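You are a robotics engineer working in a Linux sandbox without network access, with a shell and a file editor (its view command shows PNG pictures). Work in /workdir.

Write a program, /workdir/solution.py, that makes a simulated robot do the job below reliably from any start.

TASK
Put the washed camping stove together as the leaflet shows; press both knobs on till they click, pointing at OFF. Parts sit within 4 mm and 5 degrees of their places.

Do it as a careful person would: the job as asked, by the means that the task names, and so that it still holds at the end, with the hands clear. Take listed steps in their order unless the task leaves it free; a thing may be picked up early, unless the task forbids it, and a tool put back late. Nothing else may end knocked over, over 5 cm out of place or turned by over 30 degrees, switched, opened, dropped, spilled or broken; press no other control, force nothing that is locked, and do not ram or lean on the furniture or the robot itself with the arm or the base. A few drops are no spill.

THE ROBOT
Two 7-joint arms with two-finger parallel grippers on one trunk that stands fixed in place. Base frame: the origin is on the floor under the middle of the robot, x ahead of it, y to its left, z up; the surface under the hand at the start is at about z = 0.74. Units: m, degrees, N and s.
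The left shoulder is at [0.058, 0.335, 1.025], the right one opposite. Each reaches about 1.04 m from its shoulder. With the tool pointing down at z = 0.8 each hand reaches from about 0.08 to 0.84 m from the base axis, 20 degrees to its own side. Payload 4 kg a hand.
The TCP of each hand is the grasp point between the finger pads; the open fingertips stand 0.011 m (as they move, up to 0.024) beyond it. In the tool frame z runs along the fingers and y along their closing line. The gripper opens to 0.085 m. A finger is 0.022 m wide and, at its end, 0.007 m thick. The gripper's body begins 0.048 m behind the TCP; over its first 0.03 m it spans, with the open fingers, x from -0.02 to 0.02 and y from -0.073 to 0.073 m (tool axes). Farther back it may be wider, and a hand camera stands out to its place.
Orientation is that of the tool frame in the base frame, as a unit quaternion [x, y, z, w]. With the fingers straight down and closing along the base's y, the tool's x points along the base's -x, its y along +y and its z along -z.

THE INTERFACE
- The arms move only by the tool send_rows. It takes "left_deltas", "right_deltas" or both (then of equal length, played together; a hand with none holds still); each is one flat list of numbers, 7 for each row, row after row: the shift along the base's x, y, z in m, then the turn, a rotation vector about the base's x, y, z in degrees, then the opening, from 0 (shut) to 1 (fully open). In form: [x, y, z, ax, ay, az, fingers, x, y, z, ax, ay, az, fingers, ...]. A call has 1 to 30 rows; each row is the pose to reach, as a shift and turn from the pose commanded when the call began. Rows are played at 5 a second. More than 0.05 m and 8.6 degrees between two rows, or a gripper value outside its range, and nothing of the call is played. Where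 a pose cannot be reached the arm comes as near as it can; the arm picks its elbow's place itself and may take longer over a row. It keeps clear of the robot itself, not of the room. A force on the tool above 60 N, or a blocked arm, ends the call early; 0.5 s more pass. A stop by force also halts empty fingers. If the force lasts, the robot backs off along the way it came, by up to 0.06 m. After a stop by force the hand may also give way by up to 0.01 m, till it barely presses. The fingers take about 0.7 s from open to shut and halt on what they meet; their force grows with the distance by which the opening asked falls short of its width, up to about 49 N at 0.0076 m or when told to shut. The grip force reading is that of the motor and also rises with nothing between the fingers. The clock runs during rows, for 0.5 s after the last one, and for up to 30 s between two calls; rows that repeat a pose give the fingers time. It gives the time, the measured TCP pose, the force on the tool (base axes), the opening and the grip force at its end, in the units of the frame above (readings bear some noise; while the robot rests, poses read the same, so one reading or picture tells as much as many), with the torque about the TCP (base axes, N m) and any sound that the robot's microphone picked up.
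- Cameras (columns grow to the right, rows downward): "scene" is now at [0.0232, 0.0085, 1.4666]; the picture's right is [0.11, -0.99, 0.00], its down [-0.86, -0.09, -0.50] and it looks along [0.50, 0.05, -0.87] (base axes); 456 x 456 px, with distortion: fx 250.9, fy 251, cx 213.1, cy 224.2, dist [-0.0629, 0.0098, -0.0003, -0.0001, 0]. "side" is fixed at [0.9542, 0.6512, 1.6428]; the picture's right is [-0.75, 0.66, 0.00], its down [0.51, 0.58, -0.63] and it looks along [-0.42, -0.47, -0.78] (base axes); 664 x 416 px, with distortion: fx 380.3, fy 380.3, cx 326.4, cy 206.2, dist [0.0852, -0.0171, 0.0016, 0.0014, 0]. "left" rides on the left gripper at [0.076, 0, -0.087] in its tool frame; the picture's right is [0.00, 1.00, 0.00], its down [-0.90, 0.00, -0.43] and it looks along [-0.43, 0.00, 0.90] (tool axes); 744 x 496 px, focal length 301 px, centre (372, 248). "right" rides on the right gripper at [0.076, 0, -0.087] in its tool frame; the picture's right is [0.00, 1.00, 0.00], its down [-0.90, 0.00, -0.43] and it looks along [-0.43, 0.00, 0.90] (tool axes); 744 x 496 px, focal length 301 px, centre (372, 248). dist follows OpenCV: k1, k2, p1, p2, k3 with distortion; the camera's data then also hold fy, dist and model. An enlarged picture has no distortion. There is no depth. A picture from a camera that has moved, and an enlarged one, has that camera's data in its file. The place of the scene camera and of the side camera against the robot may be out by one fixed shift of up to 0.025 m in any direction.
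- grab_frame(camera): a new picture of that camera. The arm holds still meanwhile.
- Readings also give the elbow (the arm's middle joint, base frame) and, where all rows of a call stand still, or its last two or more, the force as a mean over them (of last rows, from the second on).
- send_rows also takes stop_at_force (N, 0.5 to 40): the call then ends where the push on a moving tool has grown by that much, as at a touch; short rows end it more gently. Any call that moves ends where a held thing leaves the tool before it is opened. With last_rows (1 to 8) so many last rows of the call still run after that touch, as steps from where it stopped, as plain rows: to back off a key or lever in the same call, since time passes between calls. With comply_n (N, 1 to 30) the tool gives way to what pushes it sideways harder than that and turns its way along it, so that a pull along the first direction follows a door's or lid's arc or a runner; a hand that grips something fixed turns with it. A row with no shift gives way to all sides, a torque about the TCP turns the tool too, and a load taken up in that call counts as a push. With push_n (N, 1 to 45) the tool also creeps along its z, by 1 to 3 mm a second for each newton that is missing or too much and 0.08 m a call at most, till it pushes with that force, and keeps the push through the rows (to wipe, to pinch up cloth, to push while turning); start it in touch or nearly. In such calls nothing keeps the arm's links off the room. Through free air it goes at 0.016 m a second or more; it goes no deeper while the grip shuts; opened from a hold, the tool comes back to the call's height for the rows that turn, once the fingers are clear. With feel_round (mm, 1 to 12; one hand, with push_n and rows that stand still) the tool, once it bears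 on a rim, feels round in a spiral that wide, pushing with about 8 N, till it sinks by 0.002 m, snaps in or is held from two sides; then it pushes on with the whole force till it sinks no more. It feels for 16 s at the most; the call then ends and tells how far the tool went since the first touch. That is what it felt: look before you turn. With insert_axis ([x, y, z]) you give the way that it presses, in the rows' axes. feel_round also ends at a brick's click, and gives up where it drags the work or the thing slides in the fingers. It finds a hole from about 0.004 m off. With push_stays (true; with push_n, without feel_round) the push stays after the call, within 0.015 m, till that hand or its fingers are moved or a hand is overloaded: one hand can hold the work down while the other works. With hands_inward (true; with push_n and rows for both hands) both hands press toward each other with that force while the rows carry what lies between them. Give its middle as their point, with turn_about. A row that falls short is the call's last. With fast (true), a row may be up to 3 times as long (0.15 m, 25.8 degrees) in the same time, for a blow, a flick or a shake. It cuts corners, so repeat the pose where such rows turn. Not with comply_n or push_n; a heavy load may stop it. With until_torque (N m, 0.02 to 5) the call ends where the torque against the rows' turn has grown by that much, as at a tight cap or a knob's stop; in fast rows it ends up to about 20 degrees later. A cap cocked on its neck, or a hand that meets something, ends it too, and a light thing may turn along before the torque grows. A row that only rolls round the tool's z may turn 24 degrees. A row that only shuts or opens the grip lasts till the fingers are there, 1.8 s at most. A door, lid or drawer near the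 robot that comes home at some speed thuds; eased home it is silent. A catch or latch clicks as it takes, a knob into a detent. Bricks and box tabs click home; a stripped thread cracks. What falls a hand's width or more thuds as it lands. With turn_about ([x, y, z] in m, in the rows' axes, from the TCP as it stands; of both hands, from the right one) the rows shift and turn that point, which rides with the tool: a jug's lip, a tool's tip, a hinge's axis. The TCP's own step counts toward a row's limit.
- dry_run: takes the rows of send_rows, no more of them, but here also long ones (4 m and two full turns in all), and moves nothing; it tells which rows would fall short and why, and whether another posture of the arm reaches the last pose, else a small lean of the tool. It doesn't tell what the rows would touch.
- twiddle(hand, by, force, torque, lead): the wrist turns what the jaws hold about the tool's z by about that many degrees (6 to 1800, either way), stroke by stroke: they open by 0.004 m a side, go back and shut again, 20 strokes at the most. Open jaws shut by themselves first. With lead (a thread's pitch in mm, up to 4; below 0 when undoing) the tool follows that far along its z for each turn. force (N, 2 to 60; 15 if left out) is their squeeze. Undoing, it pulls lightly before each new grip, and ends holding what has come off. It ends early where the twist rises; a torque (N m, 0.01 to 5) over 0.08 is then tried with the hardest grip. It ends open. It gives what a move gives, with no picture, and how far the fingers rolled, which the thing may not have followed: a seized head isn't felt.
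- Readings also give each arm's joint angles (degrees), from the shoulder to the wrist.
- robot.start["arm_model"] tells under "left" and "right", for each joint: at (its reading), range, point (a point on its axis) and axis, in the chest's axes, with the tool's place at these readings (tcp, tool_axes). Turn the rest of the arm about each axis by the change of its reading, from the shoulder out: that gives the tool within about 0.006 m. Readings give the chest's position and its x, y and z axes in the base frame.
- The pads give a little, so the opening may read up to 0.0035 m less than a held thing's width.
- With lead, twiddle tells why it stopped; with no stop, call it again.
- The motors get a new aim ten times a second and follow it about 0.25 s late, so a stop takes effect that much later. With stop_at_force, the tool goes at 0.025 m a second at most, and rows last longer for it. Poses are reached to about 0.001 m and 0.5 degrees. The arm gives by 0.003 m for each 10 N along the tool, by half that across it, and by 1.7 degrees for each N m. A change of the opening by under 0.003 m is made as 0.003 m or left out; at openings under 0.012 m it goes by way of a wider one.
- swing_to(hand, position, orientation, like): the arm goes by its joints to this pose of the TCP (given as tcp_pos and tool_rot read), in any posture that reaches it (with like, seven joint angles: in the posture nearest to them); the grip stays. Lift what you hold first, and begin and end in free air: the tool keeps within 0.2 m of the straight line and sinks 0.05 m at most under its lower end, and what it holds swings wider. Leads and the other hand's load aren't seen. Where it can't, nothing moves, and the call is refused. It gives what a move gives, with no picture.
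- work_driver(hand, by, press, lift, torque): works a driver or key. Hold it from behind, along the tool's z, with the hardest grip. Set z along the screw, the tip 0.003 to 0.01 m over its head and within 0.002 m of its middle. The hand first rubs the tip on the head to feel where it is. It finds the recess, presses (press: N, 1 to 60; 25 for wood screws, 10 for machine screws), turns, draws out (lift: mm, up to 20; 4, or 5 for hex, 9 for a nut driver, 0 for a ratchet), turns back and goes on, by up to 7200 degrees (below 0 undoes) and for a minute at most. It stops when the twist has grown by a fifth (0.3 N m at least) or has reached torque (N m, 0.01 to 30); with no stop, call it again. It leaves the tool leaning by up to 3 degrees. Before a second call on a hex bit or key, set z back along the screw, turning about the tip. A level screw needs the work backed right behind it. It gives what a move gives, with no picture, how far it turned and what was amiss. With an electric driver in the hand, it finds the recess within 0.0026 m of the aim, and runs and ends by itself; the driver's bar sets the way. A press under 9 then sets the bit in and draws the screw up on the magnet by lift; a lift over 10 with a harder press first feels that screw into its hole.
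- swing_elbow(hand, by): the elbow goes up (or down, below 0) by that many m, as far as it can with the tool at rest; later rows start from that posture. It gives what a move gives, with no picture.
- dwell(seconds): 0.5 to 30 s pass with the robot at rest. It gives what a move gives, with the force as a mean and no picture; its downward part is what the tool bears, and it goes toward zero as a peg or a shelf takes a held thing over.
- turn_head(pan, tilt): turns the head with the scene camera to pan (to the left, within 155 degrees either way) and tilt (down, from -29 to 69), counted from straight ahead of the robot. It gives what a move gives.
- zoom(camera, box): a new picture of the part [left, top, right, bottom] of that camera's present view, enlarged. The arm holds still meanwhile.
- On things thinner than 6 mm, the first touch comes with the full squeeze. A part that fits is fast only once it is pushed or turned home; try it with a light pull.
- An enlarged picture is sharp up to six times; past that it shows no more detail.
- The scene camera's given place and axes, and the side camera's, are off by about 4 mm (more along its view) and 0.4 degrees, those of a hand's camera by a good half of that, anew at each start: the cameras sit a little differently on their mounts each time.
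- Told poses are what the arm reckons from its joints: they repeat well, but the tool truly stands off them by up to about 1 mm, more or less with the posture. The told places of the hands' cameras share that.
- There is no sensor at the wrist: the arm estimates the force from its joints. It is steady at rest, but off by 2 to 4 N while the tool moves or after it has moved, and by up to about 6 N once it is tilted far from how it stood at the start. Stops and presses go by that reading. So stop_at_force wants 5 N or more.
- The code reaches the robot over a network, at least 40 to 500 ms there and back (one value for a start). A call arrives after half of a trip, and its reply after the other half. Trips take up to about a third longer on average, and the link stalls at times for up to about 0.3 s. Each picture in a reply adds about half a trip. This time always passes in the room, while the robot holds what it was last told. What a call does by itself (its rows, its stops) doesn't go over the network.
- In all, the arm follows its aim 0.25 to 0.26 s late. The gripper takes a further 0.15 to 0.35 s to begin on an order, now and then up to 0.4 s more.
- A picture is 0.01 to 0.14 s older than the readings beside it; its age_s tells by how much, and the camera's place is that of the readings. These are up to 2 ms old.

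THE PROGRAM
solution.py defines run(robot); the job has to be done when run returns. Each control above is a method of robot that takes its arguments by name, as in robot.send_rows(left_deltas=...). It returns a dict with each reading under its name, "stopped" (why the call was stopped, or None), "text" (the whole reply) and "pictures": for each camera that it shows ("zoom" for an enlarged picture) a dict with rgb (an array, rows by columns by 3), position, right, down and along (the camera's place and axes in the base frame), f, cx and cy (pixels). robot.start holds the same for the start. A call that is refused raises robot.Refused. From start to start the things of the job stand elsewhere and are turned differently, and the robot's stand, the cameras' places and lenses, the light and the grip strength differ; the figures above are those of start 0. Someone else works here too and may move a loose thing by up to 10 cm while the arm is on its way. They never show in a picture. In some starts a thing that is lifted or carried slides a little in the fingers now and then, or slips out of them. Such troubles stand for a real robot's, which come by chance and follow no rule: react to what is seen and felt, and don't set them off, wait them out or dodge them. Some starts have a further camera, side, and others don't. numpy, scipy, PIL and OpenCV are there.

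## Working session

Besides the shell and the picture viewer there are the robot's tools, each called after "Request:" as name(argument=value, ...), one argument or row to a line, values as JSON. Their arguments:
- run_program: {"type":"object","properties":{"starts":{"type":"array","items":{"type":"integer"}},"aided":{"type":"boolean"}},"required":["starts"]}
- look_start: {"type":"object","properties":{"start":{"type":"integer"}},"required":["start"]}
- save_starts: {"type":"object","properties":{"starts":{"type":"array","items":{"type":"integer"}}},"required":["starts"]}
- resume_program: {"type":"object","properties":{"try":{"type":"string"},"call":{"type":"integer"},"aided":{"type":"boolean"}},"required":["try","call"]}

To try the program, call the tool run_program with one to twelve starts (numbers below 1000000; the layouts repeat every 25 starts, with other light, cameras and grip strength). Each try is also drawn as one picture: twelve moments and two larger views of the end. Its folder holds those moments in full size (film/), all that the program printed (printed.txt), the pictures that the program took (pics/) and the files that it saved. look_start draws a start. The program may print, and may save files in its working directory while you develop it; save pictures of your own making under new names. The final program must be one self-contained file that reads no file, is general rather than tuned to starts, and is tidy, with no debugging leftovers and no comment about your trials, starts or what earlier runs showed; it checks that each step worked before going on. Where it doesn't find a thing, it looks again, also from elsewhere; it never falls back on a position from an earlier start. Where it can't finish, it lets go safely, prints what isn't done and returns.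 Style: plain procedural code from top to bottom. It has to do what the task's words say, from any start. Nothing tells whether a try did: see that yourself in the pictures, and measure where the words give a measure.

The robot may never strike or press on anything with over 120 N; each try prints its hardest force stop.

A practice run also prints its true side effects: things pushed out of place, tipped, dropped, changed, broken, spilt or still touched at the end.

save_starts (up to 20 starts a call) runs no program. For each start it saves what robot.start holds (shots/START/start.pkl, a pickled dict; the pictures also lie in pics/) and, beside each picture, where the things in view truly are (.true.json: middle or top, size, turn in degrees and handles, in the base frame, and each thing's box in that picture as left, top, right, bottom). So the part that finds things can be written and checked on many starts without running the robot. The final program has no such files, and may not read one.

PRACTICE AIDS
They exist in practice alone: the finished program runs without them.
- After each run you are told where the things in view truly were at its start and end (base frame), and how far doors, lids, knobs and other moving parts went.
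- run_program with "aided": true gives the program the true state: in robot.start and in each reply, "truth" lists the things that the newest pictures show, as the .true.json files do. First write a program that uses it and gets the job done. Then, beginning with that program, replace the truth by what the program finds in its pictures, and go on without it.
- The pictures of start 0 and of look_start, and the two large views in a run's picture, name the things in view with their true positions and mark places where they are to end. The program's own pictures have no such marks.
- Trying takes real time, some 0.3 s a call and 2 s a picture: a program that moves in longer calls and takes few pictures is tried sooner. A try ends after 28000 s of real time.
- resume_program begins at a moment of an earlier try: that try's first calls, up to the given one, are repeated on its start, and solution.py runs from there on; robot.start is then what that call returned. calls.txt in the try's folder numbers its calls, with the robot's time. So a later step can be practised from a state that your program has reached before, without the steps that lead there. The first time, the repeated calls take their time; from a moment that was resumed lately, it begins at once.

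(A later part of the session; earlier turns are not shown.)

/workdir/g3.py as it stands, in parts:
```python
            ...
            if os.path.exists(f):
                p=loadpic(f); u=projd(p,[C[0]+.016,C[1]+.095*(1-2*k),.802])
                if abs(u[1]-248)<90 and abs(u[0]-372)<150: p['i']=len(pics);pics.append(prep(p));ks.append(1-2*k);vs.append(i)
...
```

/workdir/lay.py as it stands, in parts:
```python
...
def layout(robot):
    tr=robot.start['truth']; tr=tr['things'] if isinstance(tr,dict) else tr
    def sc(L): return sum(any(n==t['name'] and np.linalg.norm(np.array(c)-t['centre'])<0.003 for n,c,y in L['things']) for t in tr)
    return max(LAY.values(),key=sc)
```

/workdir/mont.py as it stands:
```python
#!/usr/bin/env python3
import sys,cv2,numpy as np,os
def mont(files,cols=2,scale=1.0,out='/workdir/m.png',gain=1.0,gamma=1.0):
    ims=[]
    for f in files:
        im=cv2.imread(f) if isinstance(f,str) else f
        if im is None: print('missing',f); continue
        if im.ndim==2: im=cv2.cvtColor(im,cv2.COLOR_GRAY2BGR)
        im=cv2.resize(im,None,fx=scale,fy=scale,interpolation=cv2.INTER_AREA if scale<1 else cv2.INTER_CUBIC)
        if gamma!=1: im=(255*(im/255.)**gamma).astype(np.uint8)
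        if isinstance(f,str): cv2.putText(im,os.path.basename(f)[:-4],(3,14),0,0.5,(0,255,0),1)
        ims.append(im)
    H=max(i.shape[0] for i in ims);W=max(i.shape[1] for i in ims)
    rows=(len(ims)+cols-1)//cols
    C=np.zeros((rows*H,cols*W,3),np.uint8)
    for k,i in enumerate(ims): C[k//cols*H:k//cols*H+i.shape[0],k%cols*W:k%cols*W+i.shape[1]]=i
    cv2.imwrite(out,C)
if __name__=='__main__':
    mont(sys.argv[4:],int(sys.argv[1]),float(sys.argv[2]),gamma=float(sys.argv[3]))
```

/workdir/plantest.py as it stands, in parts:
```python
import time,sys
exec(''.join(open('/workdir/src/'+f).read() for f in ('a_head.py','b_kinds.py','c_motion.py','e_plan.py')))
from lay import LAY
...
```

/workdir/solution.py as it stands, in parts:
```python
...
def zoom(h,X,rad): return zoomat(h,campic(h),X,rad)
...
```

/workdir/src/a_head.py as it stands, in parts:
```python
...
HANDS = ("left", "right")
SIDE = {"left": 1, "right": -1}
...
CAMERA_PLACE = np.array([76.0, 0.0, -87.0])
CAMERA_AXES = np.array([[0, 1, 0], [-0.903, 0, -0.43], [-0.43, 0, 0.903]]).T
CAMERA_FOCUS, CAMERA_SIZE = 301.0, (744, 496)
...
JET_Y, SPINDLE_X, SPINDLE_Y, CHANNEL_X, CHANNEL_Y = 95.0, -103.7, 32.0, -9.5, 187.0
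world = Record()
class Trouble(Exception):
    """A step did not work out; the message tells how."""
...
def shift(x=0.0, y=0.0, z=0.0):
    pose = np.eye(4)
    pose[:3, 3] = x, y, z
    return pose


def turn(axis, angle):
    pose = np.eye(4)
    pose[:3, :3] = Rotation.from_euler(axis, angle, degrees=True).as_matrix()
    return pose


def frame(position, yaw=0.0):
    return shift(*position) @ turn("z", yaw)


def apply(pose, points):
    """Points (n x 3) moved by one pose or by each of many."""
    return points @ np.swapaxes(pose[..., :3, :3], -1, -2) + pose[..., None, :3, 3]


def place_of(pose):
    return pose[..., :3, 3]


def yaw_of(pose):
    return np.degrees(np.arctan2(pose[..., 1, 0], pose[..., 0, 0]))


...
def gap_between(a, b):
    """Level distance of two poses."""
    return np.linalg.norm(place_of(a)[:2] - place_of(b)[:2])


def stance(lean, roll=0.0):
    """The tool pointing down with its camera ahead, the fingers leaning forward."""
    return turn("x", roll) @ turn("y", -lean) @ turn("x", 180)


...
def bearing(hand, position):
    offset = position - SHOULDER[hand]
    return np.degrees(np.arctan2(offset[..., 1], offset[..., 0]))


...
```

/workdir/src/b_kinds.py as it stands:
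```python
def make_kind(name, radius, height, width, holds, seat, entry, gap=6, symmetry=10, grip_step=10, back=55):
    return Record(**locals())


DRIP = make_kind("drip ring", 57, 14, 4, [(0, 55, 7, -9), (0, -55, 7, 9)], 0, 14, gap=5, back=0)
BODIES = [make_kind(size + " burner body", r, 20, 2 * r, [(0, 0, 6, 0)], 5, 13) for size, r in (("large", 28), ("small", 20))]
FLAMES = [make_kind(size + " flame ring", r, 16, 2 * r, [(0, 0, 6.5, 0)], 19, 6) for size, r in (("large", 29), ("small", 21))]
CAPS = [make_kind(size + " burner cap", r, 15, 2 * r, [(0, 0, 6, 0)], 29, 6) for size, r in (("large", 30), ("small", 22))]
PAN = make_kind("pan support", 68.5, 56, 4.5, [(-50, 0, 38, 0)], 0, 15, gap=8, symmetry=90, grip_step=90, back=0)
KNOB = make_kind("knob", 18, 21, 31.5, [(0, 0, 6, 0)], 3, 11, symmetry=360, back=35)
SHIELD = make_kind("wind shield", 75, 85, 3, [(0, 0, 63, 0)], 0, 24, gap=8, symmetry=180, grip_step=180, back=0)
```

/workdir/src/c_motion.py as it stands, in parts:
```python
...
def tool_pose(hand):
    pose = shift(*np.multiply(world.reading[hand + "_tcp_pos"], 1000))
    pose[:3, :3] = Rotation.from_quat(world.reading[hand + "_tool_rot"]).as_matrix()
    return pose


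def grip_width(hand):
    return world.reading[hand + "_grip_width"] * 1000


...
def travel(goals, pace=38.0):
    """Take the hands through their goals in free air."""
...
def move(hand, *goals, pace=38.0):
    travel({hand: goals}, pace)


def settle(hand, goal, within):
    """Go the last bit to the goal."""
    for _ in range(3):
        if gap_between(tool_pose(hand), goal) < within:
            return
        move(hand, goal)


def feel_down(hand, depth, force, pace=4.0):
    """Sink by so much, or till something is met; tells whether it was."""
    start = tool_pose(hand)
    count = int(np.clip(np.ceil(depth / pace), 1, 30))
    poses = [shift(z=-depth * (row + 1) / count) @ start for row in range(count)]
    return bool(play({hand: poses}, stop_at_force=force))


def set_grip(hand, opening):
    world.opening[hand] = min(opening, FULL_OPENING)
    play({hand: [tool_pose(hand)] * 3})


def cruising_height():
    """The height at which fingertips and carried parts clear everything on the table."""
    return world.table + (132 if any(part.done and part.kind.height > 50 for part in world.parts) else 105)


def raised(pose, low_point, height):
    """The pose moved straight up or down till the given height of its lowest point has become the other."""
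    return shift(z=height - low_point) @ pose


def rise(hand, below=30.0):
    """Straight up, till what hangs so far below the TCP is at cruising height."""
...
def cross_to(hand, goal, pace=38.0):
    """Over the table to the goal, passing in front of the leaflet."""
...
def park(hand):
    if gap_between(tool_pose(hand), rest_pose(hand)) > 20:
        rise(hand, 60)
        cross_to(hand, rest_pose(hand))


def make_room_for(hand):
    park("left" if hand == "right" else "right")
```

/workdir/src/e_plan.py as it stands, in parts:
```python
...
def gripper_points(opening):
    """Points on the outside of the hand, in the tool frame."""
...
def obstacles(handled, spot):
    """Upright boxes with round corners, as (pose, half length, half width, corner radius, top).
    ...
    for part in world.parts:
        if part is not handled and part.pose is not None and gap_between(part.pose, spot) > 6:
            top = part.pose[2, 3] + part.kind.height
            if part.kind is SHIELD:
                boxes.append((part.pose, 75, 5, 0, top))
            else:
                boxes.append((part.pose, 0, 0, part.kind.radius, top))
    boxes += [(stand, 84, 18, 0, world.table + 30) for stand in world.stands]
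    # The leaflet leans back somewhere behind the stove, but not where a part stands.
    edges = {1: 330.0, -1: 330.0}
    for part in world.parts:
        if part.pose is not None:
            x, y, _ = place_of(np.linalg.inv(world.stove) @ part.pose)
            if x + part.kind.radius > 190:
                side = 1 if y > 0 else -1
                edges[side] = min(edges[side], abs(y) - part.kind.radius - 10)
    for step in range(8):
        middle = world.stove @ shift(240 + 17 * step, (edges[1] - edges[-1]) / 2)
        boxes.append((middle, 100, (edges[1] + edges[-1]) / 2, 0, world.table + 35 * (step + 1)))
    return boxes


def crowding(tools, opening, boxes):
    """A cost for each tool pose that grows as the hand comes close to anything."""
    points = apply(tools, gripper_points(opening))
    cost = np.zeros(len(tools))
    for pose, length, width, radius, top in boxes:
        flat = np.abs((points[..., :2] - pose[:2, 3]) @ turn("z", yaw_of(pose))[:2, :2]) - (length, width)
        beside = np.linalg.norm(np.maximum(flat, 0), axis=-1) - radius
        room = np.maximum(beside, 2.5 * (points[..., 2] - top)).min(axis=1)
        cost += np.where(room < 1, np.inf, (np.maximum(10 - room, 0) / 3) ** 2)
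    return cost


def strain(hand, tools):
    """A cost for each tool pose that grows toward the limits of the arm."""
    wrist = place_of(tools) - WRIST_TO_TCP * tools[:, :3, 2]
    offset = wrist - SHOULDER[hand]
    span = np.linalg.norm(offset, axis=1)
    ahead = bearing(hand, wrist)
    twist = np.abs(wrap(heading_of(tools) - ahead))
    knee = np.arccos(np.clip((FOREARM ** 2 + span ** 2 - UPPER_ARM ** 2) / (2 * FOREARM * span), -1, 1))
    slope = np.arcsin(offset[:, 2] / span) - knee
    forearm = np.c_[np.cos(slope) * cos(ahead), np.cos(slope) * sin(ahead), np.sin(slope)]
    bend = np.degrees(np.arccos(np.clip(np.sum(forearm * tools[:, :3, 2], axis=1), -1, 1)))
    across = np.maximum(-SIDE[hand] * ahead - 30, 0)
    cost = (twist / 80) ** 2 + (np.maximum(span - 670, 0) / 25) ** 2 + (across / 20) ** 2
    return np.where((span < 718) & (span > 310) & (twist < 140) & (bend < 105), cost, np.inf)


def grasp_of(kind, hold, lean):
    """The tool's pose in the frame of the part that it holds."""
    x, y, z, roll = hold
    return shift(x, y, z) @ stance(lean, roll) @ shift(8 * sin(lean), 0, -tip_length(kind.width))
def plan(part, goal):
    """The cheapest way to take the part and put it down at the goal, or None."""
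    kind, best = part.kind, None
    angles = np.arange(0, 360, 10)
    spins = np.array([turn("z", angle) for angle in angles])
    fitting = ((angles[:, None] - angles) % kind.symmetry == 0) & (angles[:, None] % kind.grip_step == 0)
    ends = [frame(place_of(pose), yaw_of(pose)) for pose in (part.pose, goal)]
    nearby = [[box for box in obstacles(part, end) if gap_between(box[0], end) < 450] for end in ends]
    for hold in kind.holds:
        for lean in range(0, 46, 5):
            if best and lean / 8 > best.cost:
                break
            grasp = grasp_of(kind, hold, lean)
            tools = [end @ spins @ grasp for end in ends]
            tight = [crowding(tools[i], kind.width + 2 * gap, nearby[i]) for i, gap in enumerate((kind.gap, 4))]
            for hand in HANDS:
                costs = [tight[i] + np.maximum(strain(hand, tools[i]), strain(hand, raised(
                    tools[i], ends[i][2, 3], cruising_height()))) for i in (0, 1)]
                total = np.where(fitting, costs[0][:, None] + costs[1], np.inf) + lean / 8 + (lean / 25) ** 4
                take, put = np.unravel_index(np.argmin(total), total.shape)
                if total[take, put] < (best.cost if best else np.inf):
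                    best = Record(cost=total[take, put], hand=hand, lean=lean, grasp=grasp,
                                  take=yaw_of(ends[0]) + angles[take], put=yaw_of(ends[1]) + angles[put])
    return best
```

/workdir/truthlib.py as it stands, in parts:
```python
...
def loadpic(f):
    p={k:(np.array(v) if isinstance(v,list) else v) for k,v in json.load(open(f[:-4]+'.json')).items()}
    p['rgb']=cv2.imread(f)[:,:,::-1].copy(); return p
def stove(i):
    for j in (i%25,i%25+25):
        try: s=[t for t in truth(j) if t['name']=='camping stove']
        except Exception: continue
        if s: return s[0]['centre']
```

```bash
cd /workdir/src && python3 - <<'EOF'
s=open('e_plan.py').read()
a=s.index('    # The leaflet leans back'); b=s.index('def strain')
s=s[:a]+'''    return boxes


def leaflet_zone():
    """Boxes that fill the room behind the stove where the leaflet leans; it does not reach where a part stands."""
    edges = {1: 320.0, -1: 320.0}
    for part in world.parts:
        if part.pose is not None:
            x, y, _ = place_of(np.linalg.inv(world.stove) @ part.pose)
            if x + part.kind.radius > 190:
                side = 1 if y > 0 else -1
                edges[side] = min(edges[side], abs(y) - part.kind.radius - 15)
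    middle, width = (edges[1] - edges[-1]) / 2, (edges[1] + edges[-1]) / 2
    return [(world.stove @ shift(250 + 17 * step, middle), 100, width, 0, world.table + 35 * (step + 1))
            for step in range(8)]


def room_to(box, points):
    """For each set of points, the least distance to the box; below zero inside it."""
    pose, length, width, radius, top = box
    flat = np.abs((points[..., :2] - pose[:2, 3]) @ turn("z", yaw_of(pose))[:2, :2]) - (length, width)
    beside = np.linalg.norm(np.maximum(flat, 0), axis=-1) + np.minimum(flat.max(axis=-1), 0) - radius
    return np.maximum(beside, 2.5 * (points[..., 2] - top)).min(axis=-1)


def crowding(tools, opening, boxes):
    """A cost for each tool pose that grows as the hand comes close to anything."""
    points = apply(tools, gripper_points(opening))
    rooms = np.array([room_to(box, points) for box in boxes])
    cost = np.where(rooms < 1, np.inf, (np.maximum(10 - rooms, 0) / 3) ** 2).sum(axis=0)
    return cost + (np.maximum(10 - np.min([room_to(box, points) for box in leaflet_zone()], axis=0), 0) / 5) ** 2


'''+s[b:]
s=s.replace("nearby = [[box for box in obstacles(part, end) if gap_between(box[0], end) < 450] for end in ends]","nearby = [obstacles(part, end) for end in ends]")
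open('e_plan.py','w').write(s)
EOF
cd .. && python3 plantest.py | grep -E "^(15|10|17|1) |^[0-9.]+$"
cat > src/d_pic.py <<'EOF'
# ---------------------------------------------------------------- pictures

def take_picture(hand, spot=None, radius=0.0):
    """The hand camera's whole view, or an enlarged one of so much round a spot."""
    if spot is None:
        world.reading = world.robot.grab_frame(camera=hand)
        shot = world.reading["pictures"][hand]
    else:
        local = (apply(np.linalg.inv(tool_pose(hand)), spot[None])[0] - CAMERA_PLACE) @ CAMERA_AXES
        size = np.array(CAMERA_SIZE)
        half = size / size[1] * np.clip(CAMERA_FOCUS * radius / local[2], 42, size[1] / 2 - 1)
        middle = np.clip(size / 2 + CAMERA_FOCUS * local[:2] / local[2], half, size - half)
        world.reading = world.robot.zoom(camera=hand, box=[int(v) for v in (*middle - half, *middle + half)])
        shot = world.reading["pictures"]["zoom"]
    return prepare(shot, hand, tool_pose(hand), grip_width(hand))


def prepare(shot, hand, tool, opening):
    return Record(shot=shot,hand=hand,tool=tool,opening=opening)


EOF
cat > src/f_stub.py <<'EOF'
TN={'knob':'stove knob'}
def true_of(kind,near,within=1e9):
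    T=world.reading['truth']; T=T['things'] if isinstance(T,dict) else T
    c=[t for t in T if t['name']==TN.get(kind.name,kind.name)]
    c=[t for t in c if np.linalg.norm(np.array(t['centre'][:2])*1e3-place_of(near)[:2])<within]
    if not c: return None,None
    t=min(c,key=lambda t:np.linalg.norm(np.array(t['centre'][:2])*1e3-place_of(near)[:2]))
    return frame(np.array(t['centre'])*1e3-[0,0,kind.height/2],t['yaw']+(45 if kind is PAN else 90)),t
def survey():
    L=layout(world.robot); s=np.array(L['stove'])*1000; world.stove=frame((s[0]+16,s[1],798))
    for n,c,y in L['things']:
        k=[k for k in KINDS if TN.get(k.name,k.name)==n][0]
        world.parts.append(Record(kind=k,pose=frame((c[0]*1000,c[1]*1000,744 if k is SHIELD else 740),y+(45 if k is PAN else 90)),done=False))
        if k is SHIELD: world.stands.append(world.parts[-1].pose)
    for h in HANDS: world.opening[h]=0
    for x,lean in ((500,12),(620,18),(740,28)):
        travel({h:[frame((x,290*SIDE[h],1160))@stance(lean)@shift(*-CAMERA_PLACE)] for h in HANDS})
        for h in HANDS: world.tag='survey'; take_picture(h)
    for h in HANDS:
        make_room_for(h)
        for off in (-60,0,60):
            spot=place_of(world.stove@shift(-20,20*SIDE[h],5))
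            view(h,spot,240,off); world.tag='calib'; take_picture(h,spot,150)
def view(hand,spot,height,twist=0):
    ahead=bearing(hand,spot); tools=[];costs=[]
    for lean in range(0,46,5):
        for back in range(0,300,20):
            for aside in range(-120,121,30):
                eye=frame(spot,ahead)@shift(-back+60,aside,height)
                tool=eye@turn('z',twist)@stance(lean)@shift(*-CAMERA_PLACE)
                local=(apply(np.linalg.inv(tool),spot[None])[0]-CAMERA_PLACE)@CAMERA_AXES
                u=local[:2]/local[2]
                tools.append(tool); costs.append((np.hypot(back-60,aside)/height/.3)**2+(u[0]/.3)**2+((u[1]+.3)/.12)**2)
    costs=np.array(costs)+strain(hand,np.array(tools))
    rise(hand); move(hand,tools[np.argmin(costs)])
def fmt(t): return t and (t['centre'],t['yaw'],t['tilt'])
def fetch(part,goal):
    kind=part.kind
    for attempt in range(4):
        way=plan(part,goal)
        if way is None: raise Trouble('no plan')
        hand=way.hand; make_room_for(hand); rise(hand)
        world.opening[hand]=kind.width+2*kind.gap
        def tool(): return frame(place_of(part.pose),way.take)@way.grasp
        cross_to(hand,raised(tool(),part.pose[2,3],cruising_height()))
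        world.tag='cruise '+kind.name; take_picture(hand)
        p,t=true_of(kind,part.pose)
        if p is None: print('NOT SEEN',kind.name); world.tag='lost'; view(hand,place_of(part.pose),350); take_picture(hand); p,t=true_of(kind,part.pose)
        if gap_between(p,part.pose)>4 or attempt and gap_between(p,part.pose)>1:
            print('MOVED (cruise)',kind.name,place_of(part.pose).round(),fmt(t)); part.pose=p; continue
        up=kind.height-kind.holds[0][2]+15
        move(hand,shift(z=up)@tool())
        world.tag='low '+kind.name; take_picture(hand,place_of(part.pose@shift(z=kind.height/2)),kind.radius+25)
        p,t=true_of(kind,part.pose)
        if p is None or gap_between(p,part.pose)>4:
            print('MOVED (low)',kind.name,fmt(t)); part.pose=part.pose if p is None else p; continue
        if feel_down(hand,tool_pose(hand)[2,3]-tool()[2,3],10,5): print('TOUCH early',kind.name,tool_pose(hand)[2,3]-tool()[2,3])
        set_grip(hand,0)
        if abs(grip_width(hand)-kind.width)>2.5: print('BAD GRIP',kind.name,grip_width(hand)); set_grip(hand,kind.width+2*kind.gap); continue
        way.held=np.linalg.inv(tool_pose(hand))@frame(place_of(part.pose),way.take)
        return way
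    raise Trouble('fetch')
def inhand(way,kind,tag):
    now=tool_pose(way.hand)@way.held
    world.tag=tag+' '+kind.name; take_picture(way.hand,place_of(now@shift(z=kind.height/2)),kind.radius+18)
    p,t=true_of(kind,now)
    if p is None: print(tag,kind.name,'not seen'); return None
    d=np.linalg.inv(now)@p
    if np.linalg.norm(place_of(d))>1.6 or t['tilt']>1: print('  SLID',tag,kind.name,place_of(d).round(1),'tilt',t['tilt'],'w',grip_width(way.hand),'clock',world.reading['clock'])
    return p
def put(part,goal,way):
    kind,hand=part.kind,way.hand
    rise(hand,tool_pose(hand)[2,3]-part.pose[2,3])
    inhand(way,kind,'lifted')
    def tool(): return frame(place_of(goal),way.put)@np.linalg.inv(way.held)
    cross_to(hand,raised(frame(place_of(goal),way.put)@shift(-kind.back)@np.linalg.inv(way.held),goal[2,3],cruising_height()),30)
    world.tag='target '+kind.name; take_picture(hand,place_of(goal),40 if kind is KNOB else 90)
    p=inhand(way,kind,'hover')
    if p is not None:
        now=tool_pose(hand)@way.held
        if gap_between(now,p)>1.2: now[:3,3]=place_of(p); way.held=np.linalg.inv(tool_pose(hand))@now
    move(hand,raised(tool(),goal[2,3],cruising_height()),shift(z=kind.entry+5)@tool(),pace=25)
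    settle(hand,shift(z=kind.entry+5)@tool(),.4)
    feel_down(hand,kind.entry+12,8)
    print(kind.name,hand,way.lean,'dz',round(tool_pose(hand)[2,3]-tool()[2,3],1),'w',grip_width(hand))
    set_grip(hand,max(13,kind.width+8)); rise(hand)
    world.tag='after '+kind.name; take_picture(hand,place_of(goal),kind.radius+25)
    p,t=true_of(kind,goal)
    if p is None or np.linalg.norm(place_of(p)-place_of(goal))>2.5 or t['tilt']>1: print('  NOT SEATED',fmt(t))
    part.pose=goal; part.done=True
def seat(k,side):
    x,y={id(KNOB):(SPINDLE_X,SPINDLE_Y),id(SHIELD):(CHANNEL_X,CHANNEL_Y)}.get(id(k),(0,JET_Y))
    return world.stove@frame((x,y*side,k.seat),45 if k is PAN else 0)
KINDS=[DRIP,*BODIES,*FLAMES,*CAPS,PAN,KNOB,SHIELD]
STEPS=[(k,s) for pair in ([DRIP]*2,BODIES,FLAMES,CAPS,[PAN]*2,[KNOB]*2,[SHIELD]*2) for k,s in zip(pair,(1,-1))]
def run(robot):
    world.robot,world.reading=robot,robot.start
    world.table=740.; world.parts=[]; world.stands=[]
    world.opening={h:85. for h in HANDS}
    m=robot.start['arm_model']; world.wrist_sense={h:-np.sign(np.dot(m[h]['axis'][6],m[h]['tool_axes'][2])) for h in HANDS}
    survey()
    for k,s in STEPS:
        part=max((p for p in world.parts if p.kind is k and not p.done),key=lambda p:p.pose[1,3]*s)
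        for attempt in range(3):
            way=None
            try:
                way=fetch(part,seat(k,s)); put(part,seat(k,s),way); break
            except Trouble as e:
                print('TROUBLE',k.name,e,world.reading['clock'],[l for l in world.reading['text'].split('\n') if 'heard' in l])
                if way:
                    h=way.hand; print('  tcp',place_of(tool_pose(h)),'from',place_of(part.pose),'w',grip_width(h))
                    world.robot.dwell(seconds=1)
                    world.tag='dropped '+k.name; take_picture(h); p,t=true_of(k,tool_pose(h)); print('  now',fmt(t))
                    if p is None or t['tilt']>15: break
                    part.pose=p
                else: break
        part.done=True
    for h in HANDS: park(h)
EOF
cat > src/z_log.py <<'EOF'
import pickle as _pk
_prepare=prepare; _n=[0]
def prepare(shot,hand,tool,opening):
    T=world.reading.get('truth'); T=T['things'] if isinstance(T,dict) else T
    d={k:v for k,v in shot.items() if k!='rgb'}; d['png']=cv2.imencode('.png',shot['rgb'])[1]
    import sys
    tag=getattr(world,'tag',None) or sys._getframe(2).f_code.co_name
    _pk.dump(dict(shot=d,hand=hand,tool=tool,opening=opening,truth=T,tag=tag,clock=world.reading['clock']),open('pic%03d.pkl'%_n[0],'wb')); _n[0]+=1
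    pic=_prepare(shot,hand,tool,opening); pic.truth=T; pic.n=_n[0]-1
    return pic
EOF
cd src; cat a_head.py b_kinds.py c_motion.py d_pic.py e_plan.py ../lay.py f_stub.py z_log.py > ../solution.py; cd ..; python3 -c "import solution"
```

```text
1 l0:-9/-60:0 r5:3/-40:2 l10:-27/-10:2 l20:-50/-20:4 l10:-14/-10:2 l20:-34/-20:3 l10:32/-10:2 r20:-10/30:4 l25:35/-45:6 r20:-25/45:3 l10:-17/80:4 l0:12/-70:1 l15:0/0:2 r20:7/0:3
10 l0:-17/-70:0 r0:8/40:0 l10:7/-20:2 r5:-24/20:1 l10:-26/-20:2 r5:21/20:1 l10:21/-20:2 r5:-26/20:1 l10:40/-45:3 r35:31/45:10 l0:-144/20:3 r0:93/-40:1 l10:0/0:1 r5:-21/0:1
15 l0:-40/-30:0 r0:1/-30:0 l5:5/-10:1 r15:3/30:2 l5:-11/-10:1 r15:38/30:2 l5:24/-10:1 r15:17/30:2 l40:25/-45:14 r10:-25/45:2 l15:21/-30:2 l0:-6/-40:0 l5:10/0:1 r10:-3/0:2
17 l0:17/30:0 r0:20/70:0 l5:-16/-20:1 r10:3/20:2 l5:-22/-20:1 r10:20/20:2 l5:22/-20:1 r25:-9/20:4 l25:39/-45:5 r5:-25/45:1 l0:33/-110:2 r0:129/-50:3 l5:-27/0:1 r10:0/0:1
11.74403429031372
```

Request:
run_program(
  starts=[1,2],
  aided=true,
)

```text
start 1: the program crashed; ended at 8 s after 3 calls; force stops 0; side effects: none; picture: runs/012_start1/film.png
truly, at the start (base frame, m): drip ring middle [0.632, 0.402, 0.747], turned -89.0 degrees; large burner body middle [0.563, 0.283, 0.75], turned -87.0 degrees; large flame ring middle [0.577, 0.206, 0.748], turned -94.0 degrees; large burner cap middle [0.613, 0.625, 0.747], turned -128.0 degrees; pan support middle [0.891, 0.411, 0.768], turned -10.0 degrees; wind shield middle [0.648, 0.493, 0.786], turned -90.0 degrees; drip ring middle [0.602, -0.218, 0.747], turned -77.0 degrees; small burner body middle [0.571, -0.082, 0.75], turned -50.0 degrees; small flame ring middle [0.524, 0.038, 0.748], turned 106.0 degrees; small burner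 cap middle [0.574, -0.387, 0.747], turned -180.0 degrees; pan support middle [0.795, -0.2, 0.768], turned -70.0 degrees; wind shield middle [0.749, -0.334, 0.786], turned -83.0 degrees; stove knob middle [0.607, 0.129, 0.75], turned 173.0 degrees; stove knob middle [0.59, 0.069, 0.75], turned -8.0 degrees; shield stand middle [0.749, -0.334, 0.755], turned -83.0 degrees; camping stove middle [0.758, 0.1, 0.781], turned -90.0 degrees
truly, at the end (base frame, m): drip ring middle [0.632, 0.402, 0.747], turned -89.0 degrees; large burner body middle [0.563, 0.283, 0.75], turned -87.0 degrees; large flame ring middle [0.577, 0.206, 0.748], turned -94.0 degrees; large burner cap middle [0.613, 0.625, 0.747], turned -128.0 degrees; pan support middle [0.891, 0.411, 0.768], turned -10.0 degrees; wind shield middle [0.648, 0.493, 0.786], turned -90.0 degrees; drip ring middle [0.602, -0.218, 0.747], turned -77.0 degrees; small burner body middle [0.571, -0.082, 0.75], turned -50.0 degrees; small flame ring middle [0.524, 0.038, 0.748], turned 106.0 degrees; small burner cap middle [0.574, -0.387, 0.747], turned -180.0 degrees; pan support middle [0.795, -0.2, 0.768], turned -70.0 degrees; wind shield middle [0.749, -0.334, 0.786], turned -83.0 degrees; stove knob middle [0.607, 0.129, 0.75], turned 173.0 degrees; stove knob middle [0.59, 0.069, 0.75], turned -8.0 degrees; shield stand middle [0.648, 0.493, 0.755], turned -90.0 degrees; shield stand middle [0.749, -0.334, 0.755], turned -83.0 degrees
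Traceback (most recent call last):
  File "solution.py", line 499, in run
    survey()
    ~~~~~~^^
  File "solution.py", line 416, in survey
    for h in HANDS: world.tag='survey'; take_picture(h)
                                        ~~~~~~~~~~~~^^^
  File "solution.py", line 270, in take_picture
    return prepare(shot, hand, tool_pose(hand), grip_width(hand))
                               ~~~~~~~~~^^^^^^
  File "solution.py", line 118, in tool_pose
    pose = shift(*np.multiply(world.reading[hand + "_tcp_pos"], 1000))
                              ~~~~~~~~~~~~~^^^^^^^^^^^^^^^^^^^
KeyError: 'left_tcp_pos'

start 2: the program crashed; ended at 9 s after 3 calls; force stops 0; side effects: none; picture: runs/012_start2/film.png
truly, at the start (base frame, m): drip ring middle [0.621, 0.336, 0.747], turned -92.0 degrees; large burner body middle [0.485, -0.112, 0.75], turned -101.0 degrees; large flame ring middle [0.41, 0.168, 0.748], turned 65.0 degrees; large burner cap middle [0.511, 0.463, 0.747], turned -69.0 degrees; pan support middle [0.789, 0.31, 0.768], turned -99.0 degrees; wind shield middle [0.657, 0.467, 0.786], turned -67.0 degrees; drip ring middle [0.524, -0.324, 0.747], turned -171.0 degrees; small burner body middle [0.434, -0.183, 0.75], turned -86.0 degrees; small flame ring middle [0.417, 0.015, 0.748], turned 122.0 degrees; small burner cap middle [0.517, -0.552, 0.747], turned 42.0 degrees; pan support middle [0.695, -0.3, 0.768], turned -70.0 degrees; wind shield middle [0.575, -0.455, 0.786], turned -102.0 degrees; stove knob middle [0.5, 0.056, 0.75], turned 123.0 degrees; stove knob middle [0.494, -0.041, 0.75], turned -63.0 degrees; camping stove middle [0.657, 0.0, 0.781], turned -90.0 degrees; shield stand middle [0.657, 0.467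, 0.755], turned -67.0 degrees
truly, at the end (base frame, m): drip ring middle [0.621, 0.336, 0.747], turned -92.0 degrees; large burner body middle [0.485, -0.112, 0.75], turned -101.0 degrees; large flame ring middle [0.41, 0.168, 0.748], turned 65.0 degrees; large burner cap middle [0.511, 0.463, 0.747], turned -69.0 degrees; pan support middle [0.789, 0.31, 0.768], turned -99.0 degrees; wind shield middle [0.657, 0.467, 0.786], turned -67.0 degrees; drip ring middle [0.524, -0.324, 0.747], turned -171.0 degrees; small burner body middle [0.434, -0.183, 0.75], turned -86.0 degrees; small flame ring middle [0.417, 0.015, 0.748], turned 122.0 degrees; small burner cap middle [0.517, -0.552, 0.747], turned 42.0 degrees; pan support middle [0.695, -0.3, 0.768], turned -70.0 degrees; wind shield middle [0.575, -0.455, 0.786], turned -102.0 degrees; stove knob middle [0.5, 0.056, 0.75], turned 123.0 degrees; stove knob middle [0.494, -0.041, 0.75], turned -63.0 degrees; shield stand middle [0.575, -0.455, 0.755], turned -102.0 degrees; shield stand middle [0.657, 0.467, 0.755], turned -67.0 degrees
Traceback (most recent call last):
  File "solution.py", line 499, in run
    survey()
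    ~~~~~~^^
  File "solution.py", line 416, in survey
    for h in HANDS: world.tag='survey'; take_picture(h)
                                        ~~~~~~~~~~~~^^^
  File "solution.py", line 270, in take_picture
    return prepare(shot, hand, tool_pose(hand), grip_width(hand))
                               ~~~~~~~~~^^^^^^
  File "solution.py", line 118, in tool_pose
    pose = shift(*np.multiply(world.reading[hand + "_tcp_pos"], 1000))
                              ~~~~~~~~~~~~~^^^^^^^^^^^^^^^^^^^
KeyError: 'left_tcp_pos'
```

```bash
cd /workdir && cat > q.py <<'EOF'
from geo import *
import glob
for d in ('runs/009_start0','runs/008_start1'):
  for h in ('left','right'):
    out=[]
    for f in sorted(glob.glob(d+'/*.png')):
        try: p=loadpic(f)
        except Exception: continue
        if p.get('hand')!=h: continue
        R=Rot.from_quat(p['quat']); A=np.array([p['right'],p['down'],p['along']]).T
        m=R.inv().apply(p['position']-p['tcp'])*1e3
        a=(Rot.from_matrix(np.array([[0, 1, 0], [-0.903, 0, -0.43], [-0.43, 0, 0.903]]).T).inv()*R.inv()*Rot.from_matrix(A)).as_rotvec(degrees=True)
        out.append(np.r_[m,a])
        if h=='left' and '009' in d and 'hover' in f or 'C' in f and 'j' not in f: print(f,m.round(1),a.round(2))
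    out=np.array(out); print(d,h,out.mean(0).round(2),out.std(0).round(2))
EOF
python3 q.py
```

```text
runs/009_start0/burnerbody0_hover.png [ 75.6  -0.8 -86.4] [-0.03 -0.04 -0.02]
runs/009_start0/burnercap0_hover.png [ 75.2  -0.4 -86.8] [ 0.03 -0.07 -0.04]
runs/009_start0/drip0_hover.png [ 75.1  -1.  -86.5] [ 0.07 -0.    0.02]
runs/009_start0/flamering0_hover.png [ 75.1  -1.3 -87.3] [ 0.05 -0.04 -0.05]
runs/009_start0/knob0_hover.png [ 75.5  -1.  -86.7] [-0.09  0.01 -0.02]
runs/009_start0/knob1_hover.png [ 75.9  -0.8 -86.6] [-0.01 -0.02 -0.15]
runs/009_start0/pan0_hover.png [ 74.9  -0.6 -86.5] [-0.09 -0.06 -0.03]
runs/009_start0/shield0_hover.png [ 76.1  -1.1 -86.6] [-0.08 -0.05 -0.  ]
runs/009_start0 left [ 75.53  -0.82 -86.5   -0.05  -0.02  -0.06] [0.37 0.24 0.26 0.05 0.04 0.05]
runs/009_start0 right [ 75.42  -0.03 -86.53  -0.01  -0.04  -0.04] [0.26 0.17 0.25 0.06 0.04 0.04]
runs/008_start1/left_C0.png [ 74.7  -0.7 -87. ] [ 0.08 -0.06 -0.03]
runs/008_start1/left_C1.png [ 75.7  -0.7 -86.7] [0.08 0.06 0.11]
runs/008_start1/left_C2.png [ 74.6   0.2 -86.8] [ 0.05 -0.07  0.08]
runs/008_start1/left_C3.png [ 75.   -0.7 -86.3] [-0.03 -0.06  0.02]
runs/008_start1 left [ 75.05  -0.54 -86.69   0.05  -0.02   0.04] [0.42 0.43 0.3  0.05 0.06 0.06]
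runs/008_start1/right_C0.png [ 75.    0.4 -86.7] [-0.    0.02  0.06]
runs/008_start1/right_C1.png [ 75.4  -0.  -86.4] [-0.04  0.01  0.06]
runs/008_start1/right_C2.png [ 75.4   0.1 -86.5] [0.08 0.11 0.06]
runs/008_start1/right_C3.png [ 76.    0.1 -86.9] [0.01 0.04 0.12]
runs/008_start1 right [ 75.45   0.17 -86.51   0.02   0.03   0.06] [0.33 0.23 0.32 0.07 0.05 0.04]
```

```bash
cd /workdir && sed -e 's/p=loadpic(f); u=/p=loadpic(f); p=alt(p); u=/' -e "s/^out={}/out={}\ndef alt(p):\n    if len(sys.argv)<2: return p\n    R=Rot.from_quat(p['quat']); p['position']=p['tcp']+R.apply([.0756,0,-.0865]); A=(R*Rot.from_matrix(np.array([[0, 1, 0], [-0.903, 0, -0.43], [-0.43, 0, 0.903]]).T)).as_matrix(); p['right'],p['down'],p['along']=A.T; return p/" -e '/^pickle.dump/d' -e '/^draw/d' g3.py > q.py && python3 q.py | grep -v median; echo; python3 q.py 1 | grep -v median
```

```text
0 left 7 cam [-2.02  1.39 -7.  ] [-0.06 -0.05  0.47] mid [16.45  0.47] z 0.8031 yaw -0.1 [95.17 25.57  8.08 13.07] off [-0.2 -0.8  0.2 -0.   0.1 -0.1  0.2  0.1 -0.2  0.  -0.   0. ]
0 right 6 cam [ 0.03  1.6  -0.45] [-0.12 -0.04 -0.25] mid [15.55 -0.63] z 0.8021 yaw 0.27 [93.84 25.55  8.06 13.04] off [ 0.1 -0.1 -0.1 -0.   0.1  0.3  0.   0.  -0.1 -0.1 -0.  -0.1]
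1 left 7 cam [-0.33  0.25 -2.53] [-0.04 -0.    0.1 ] mid [15.89  0.84] z 0.8025 yaw 0.03 [94.99 25.47  8.01 12.99] off [ 0.   0.1  0.   0.   0.1  0.   0.1  0.  -0.  -0.1 -0.2 -0. ]
1 right 6 cam [-2.11 -1.12  0.24] [-0.04  0.01 -0.24] mid [16.35 -0.26] z 0.8014 yaw 0.02 [94.9  25.51  8.07 13.02] off [-0.1  0.2  0.1  0.1 -0.  -0.1  0.1 -0.   0.  -0.  -0.1 -0.1]
15 left 7 cam [ 0.13 -2.18 -2.79] [-0.14  0.26 -0.06] mid [16.22 -1.85] z 0.802 yaw 0.03 [95.3  25.56  8.03 13.01] off [ 0.   0.1 -0.1 -0.  -0.1  2.6 -0.1 -0.1 -0.   0.1  0.1  0. ]
15 right 6 cam [-0.35 -3.61 -0.89] [0.3  0.24 0.15] mid [16.22 -1.98] z 0.801 yaw 0.09 [93.92 25.54  8.03 12.93] off [-0.  -0.   0.1  0.2 -0.   0.1  0.1 -0.1 -0.2 -0.3  0.2 -0. ]

0 left 7 cam [-1.53  0.92 -6.93] [-0.14 -0.03 -0.23] mid [17.27 -0.04] z 0.8022 yaw 0.56 [95.3  25.61  8.09 13.09] off [-0.1 -0.   0.3 -0.   0.1 -0.2  0.2  0.1 -0.1 -0.1 -0.2  0.1]
0 right 6 cam [ 0.21  1.82 -2.03] [-0.09 -0.1  -0.15] mid [16.28 -0.37] z 0.8029 yaw 0.12 [94.23 25.65  8.1  13.05] off [ 0.2 -0.4  0.1 -0.1  0.1  0.4  0.1  0.1 -0.4 -0.2  0.  -0.1]
1 left 7 cam [ 0.32  0.93 -3.42] [ 0.03  0.03 -0.68] mid [16.54  0.41] z 0.8024 yaw 0.86 [95.43 25.6   8.05 13.03] off [ 0.2  0.9 -0.2  0.1  0.   0.5  0.  -0.1  0.1 -0.8 -0.1 -0.2]
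1 right 6 cam [-2.4  -1.18 -2.29] [-0.    0.07  0.11] mid [17.13  0.44] z 0.8034 yaw -0.27 [95.24 25.61  8.1  13.06] off [-0.   0.1  0.1  0.1 -0.  -0.3  0.2 -0.1  0.6 -0.4  0.  -0.1]
15 left 7 cam [ 0.34 -2.19 -4.22] [-0.19  0.28 -0.25] mid [16.05  0.35] z 0.8031 yaw 0.07 [94.18 25.59  8.05 13.03] off [ 0.   0.  -0.   0.  -0.2 -0.  -0.1 -0.1  0.   0.1  0.4 -0. ]
15 right 6 cam [-0.18 -3.7  -2.04] [ 0.26  0.25 -0.01] mid [16.22 -1.75] z 0.8019 yaw 0.24 [94.15 25.6   8.05 13.03] off [ 0.1 -0.2  0.6 -0.   0.1 -0.2  0.   0.2 -0.1 -0.1 -0.1 -0. ]
```

```bash
cd /workdir/src && python3 - <<'EOF'
s=open('d_pic.py').read()
s=s.replace('''        world.reading = world.robot.grab_frame(camera=hand)
        shot = world.reading["pictures"][hand]
''','''        shot = world.robot.grab_frame(camera=hand)["pictures"][hand]
''').replace('''        world.reading = world.robot.zoom(camera=hand, box=[int(v) for v in (*middle - half, *middle + half)])
        shot = world.reading["pictures"]["zoom"]
''','''        shot = world.robot.zoom(camera=hand, box=[int(v) for v in (*middle - half, *middle + half)])["pictures"]["zoom"]
''')
open('d_pic.py','w').write(s)
s=open('f_stub.py').read()
s=s.replace("T=world.reading['truth']; T=T['things'] if isinstance(T,dict) else T","T=world.truth")
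open('f_stub.py','w').write(s)
EOF
cat > z_log.py <<'EOF'
import pickle as _pk, sys as _sys
_prepare=prepare; _n=[0]; _run=run
class _Spy:
    def __init__(s,r): s._r=r; s.start=r.start; s.Refused=r.Refused
    def __getattr__(s,k):
        def f(**kw):
            r=getattr(s._r,k)(**kw)
            if r.get('pictures'):
                T=r.get('truth'); world.truth=T['things'] if isinstance(T,dict) else T
            for l in r['text'].split('\n'):
                if 'heard' in l: print('   [%s at %s in %s]'%(l,r.get('clock'),_sys._getframe(2).f_code.co_name))
            return r
        return f
def prepare(shot,hand,tool,opening):
    T=world.truth
    d={k:v for k,v in shot.items() if k!='rgb'}; d['png']=cv2.imencode('.png',shot['rgb'])[1]
    tag=getattr(world,'tag',None) or _sys._getframe(2).f_code.co_name
    _pk.dump(dict(shot=d,hand=hand,tool=tool,opening=opening,truth=T,tag=tag,clock=world.reading['clock']),open('pic%03d.pkl'%_n[0],'wb')); _n[0]+=1
    pic=_prepare(shot,hand,tool,opening); pic.truth=T; pic.n=_n[0]-1
    return pic
def run(robot): _run(_Spy(robot))
EOF
cat a_head.py b_kinds.py c_motion.py d_pic.py e_plan.py ../lay.py f_stub.py z_log.py > ../solution.py; cd ..; python3 -c "import solution"; df -h /workdir | tail -1
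```

```text
/dev/vda        252G  2.0G   80G   3% /
```

Request:
run_program(
  starts=[1,2],
  aided=true,
)

```text
start 1: the program ran to its end; ended at 427 s after 302 calls; force stops 0; side effects: none; picture: runs/013_start1/film.png
truly, at the start (base frame, m): drip ring middle [0.632, 0.402, 0.747], turned -89.0 degrees; large burner body middle [0.563, 0.283, 0.75], turned -87.0 degrees; large flame ring middle [0.577, 0.206, 0.748], turned -94.0 degrees; large burner cap middle [0.613, 0.625, 0.747], turned -128.0 degrees; pan support middle [0.891, 0.411, 0.768], turned -10.0 degrees; wind shield middle [0.648, 0.493, 0.786], turned -90.0 degrees; drip ring middle [0.602, -0.218, 0.747], turned -77.0 degrees; small burner body middle [0.571, -0.082, 0.75], turned -50.0 degrees; small flame ring middle [0.524, 0.038, 0.748], turned 106.0 degrees; small burner cap middle [0.574, -0.387, 0.747], turned -180.0 degrees; pan support middle [0.795, -0.2, 0.768], turned -70.0 degrees; wind shield middle [0.749, -0.334, 0.786], turned -83.0 degrees; stove knob middle [0.607, 0.129, 0.75], turned 173.0 degrees; stove knob middle [0.59, 0.069, 0.75], turned -8.0 degrees; shield stand middle [0.749, -0.334, 0.755], turned -83.0 degrees; camping stove middle [0.758, 0.1, 0.781], turned -90.0 degrees
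truly, at the end (base frame, m): drip ring middle [0.775, 0.196, 0.805], turned -139.0 degrees; large burner body middle [0.775, 0.195, 0.813], turned -70.0 degrees; large flame ring middle [0.775, 0.195, 0.825], turned -89.0 degrees; large burner cap middle [0.774, 0.194, 0.835], turned -171.0 degrees; pan support middle [0.774, 0.195, 0.826], turned -90.0 degrees; wind shield middle [0.765, 0.286, 0.84], turned -90.0 degrees; drip ring middle [0.775, 0.005, 0.805], turned -110.0 degrees; small burner body middle [0.774, 0.005, 0.813], turned -20.0 degrees; small flame ring middle [0.774, 0.006, 0.825], turned 119.0 degrees; small burner cap middle [0.774, 0.006, 0.835], turned -139.0 degrees; pan support middle [0.774, 0.006, 0.826], turned 1.0 degrees; wind shield middle [0.765, -0.086, 0.84], turned -90.0 degrees; stove knob middle [0.67, 0.132, 0.812], turned -89.0 degrees; stove knob middle [0.67, 0.068, 0.812], turned -87.0 degrees; shield stand middle [0.648, 0.493, 0.755], turned -90.0 degrees
  SLID lifted drip ring [-0.8 -2.9 -0.2] tilt 0 w 2.0 clock 60.9
  SLID hover drip ring [-0.2 -3.2 -1.2] tilt 1 w 2.0 clock 63.8
drip ring left 0 dz -1.3 w 2.0
MOVED (low) drip ring ([0.56, -0.254, 0.747], -77.0, 0)
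  SLID lifted drip ring [ 0.  -2.3  0.4] tilt 0 w 4.0 clock 92.4
  SLID hover drip ring [-0.2 -2.6  0.2] tilt 0 w 4.0 clock 95.9
drip ring right 5 dz 0.2 w 4.0
TROUBLE large burner body stopped in row 5 (left hand): the held thing left the tool; the commanded pose is now the measured one 119.4 []
  tcp [560.3 284.6 863. ] from [563. 283. 740.] w 0.0
  now ([0.563, 0.282, 0.75], -87.0, 0)
large burner body left 10 dz 0.0 w 56.0
small burner body left 20 dz -0.0 w 40.0
large flame ring left 10 dz -0.4 w 56.800000000000004
small flame ring left 20 dz 0.1 w 41.300000000000004
large burner cap left 10 dz 0.1 w 60.0
small burner cap right 20 dz -0.2 w 43.2
pan support left 25 dz 0.4 w 4.7
pan support right 20 dz 0.4 w 4.7
knob left 10 dz 0.4 w 31.2
knob left 0 dz 8.3 w 31.2
wind shield left 15 dz 0.3 w 2.7
wind shield right 20 dz 0.1 w 2.7

start 2: the program ran to its end; ended at 492 s after 315 calls; force stops 0; side effects: none; picture: runs/013_start2/film.png
truly, at the start (base frame, m): drip ring middle [0.621, 0.336, 0.747], turned -92.0 degrees; large burner body middle [0.485, -0.112, 0.75], turned -101.0 degrees; large flame ring middle [0.41, 0.168, 0.748], turned 65.0 degrees; large burner cap middle [0.511, 0.463, 0.747], turned -69.0 degrees; pan support middle [0.789, 0.31, 0.768], turned -99.0 degrees; wind shield middle [0.657, 0.467, 0.786], turned -67.0 degrees; drip ring middle [0.524, -0.324, 0.747], turned -171.0 degrees; small burner body middle [0.434, -0.183, 0.75], turned -86.0 degrees; small flame ring middle [0.417, 0.015, 0.748], turned 122.0 degrees; small burner cap middle [0.517, -0.552, 0.747], turned 42.0 degrees; pan support middle [0.695, -0.3, 0.768], turned -70.0 degrees; wind shield middle [0.575, -0.455, 0.786], turned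 -102.0 degrees; stove knob middle [0.5, 0.056, 0.75], turned 123.0 degrees; stove knob middle [0.494, -0.041, 0.75], turned -63.0 degrees; camping stove middle [0.657, 0.0, 0.781], turned -90.0 degrees; shield stand middle [0.657, 0.467, 0.755], turned -67.0 degrees
truly, at the end (base frame, m): drip ring middle [0.673, 0.095, 0.805], turned -110.0 degrees; large burner body middle [0.674, 0.095, 0.813], turned -140.0 degrees; large flame ring middle [0.673, 0.094, 0.825], turned 70.0 degrees; large burner cap middle [0.672, 0.093, 0.834], turned -110.0 degrees; pan support middle [0.675, 0.095, 0.826], turned 180.0 degrees; wind shield middle [0.663, 0.186, 0.84], turned -90.0 degrees; drip ring middle [0.673, -0.095, 0.805], turned -170.0 degrees; small burner body middle [0.674, -0.095, 0.813], turned -88.0 degrees; small flame ring middle [0.674, -0.096, 0.825], turned 95.0 degrees; small burner cap middle [0.674, -0.095, 0.835], turned 89.0 degrees; pan support middle [0.674, -0.095, 0.826], turned 0.0 degrees; wind shield middle [0.664, -0.186, 0.84], turned -90.0 degrees; stove knob middle [0.57, 0.032, 0.812], turned -90.0 degrees; stove knob middle [0.57, -0.032, 0.812], turned -90.0 degrees; shield stand middle [0.575, -0.455, 0.755], turned -102.0 degrees
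  SLID lifted drip ring [ 0.6 -2.3 -0.1] tilt 0 w 2.2 clock 63.2
  SLID hover drip ring [ 0.1 -2.6 -0.2] tilt 1 w 2.2 clock 66.4
drip ring left 0 dz 0.1 w 2.2
MOVED (low) drip ring ([0.547, -0.261, 0.747], -170.0, 0)
  SLID lifted drip ring [ 0.1  2.1 -0.3] tilt 0 w 4.1000000000000005 clock 97.2
drip ring right 0 dz 0.5 w 4.1000000000000005
large burner body left 0 dz -0.1 w 55.9
small burner body right 0 dz -0.1 w 39.199999999999996
TROUBLE large flame ring stopped in row 6 (left hand): the held thing left the tool; the commanded pose is now the measured one 185.8 []
  tcp [410.1 168.1 870.3] from [410. 168. 740.] w 4.8
  now ([0.408, 0.163, 0.748], 64.0, 0)
large flame ring left 0 dz 0.1 w 58.1
  SLID hover small flame ring [-1.  -0.7 -4.3] tilt 0 w 40.300000000000004 clock 232.0
small flame ring right 0 dz 4.1 w 40.300000000000004
large burner cap left 0 dz -0.2 w 59.9
small burner cap right 0 dz 0.1 w 44.0
  SLID hover pan support [-1.7 -0.2 -3.6] tilt 3 w 4.8 clock 320.2
pan support left 10 dz -3.3 w 4.8
TROUBLE pan support stopped in row 5 (right hand): the held thing left the tool; the commanded pose is now the measured one 346.0 []
  tcp [ 649.7 -279.3  898.6] from [ 695. -300.  740.] w 0.0
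  now ([0.69, -0.298, 0.768], -70.0, 0)
pan support right 0 dz -0.4 w 4.8
knob right 15 dz 0.1 w 31.4
knob right 0 dz 8.8 w 31.4
wind shield left 0 dz 0.0 w 3.0
wind shield right 0 dz 0.0 w 3.0
```

```bash
cd /workdir; cd src; sed -i "s/^def run(robot): _run(_Spy(robot))/def run(robot):\n    import io,contextlib\n    with open('log.txt','w') as f, contextlib.redirect_stdout(f): _run(_Spy(robot))/" z_log.py; cat a_head.py b_kinds.py c_motion.py d_pic.py e_plan.py ../lay.py f_stub.py z_log.py > ../solution.py; tail -4 ../solution.py
```

```text
    return pic
def run(robot):
    import io,contextlib
    with open('log.txt','w') as f, contextlib.redirect_stdout(f): _run(_Spy(robot))
```

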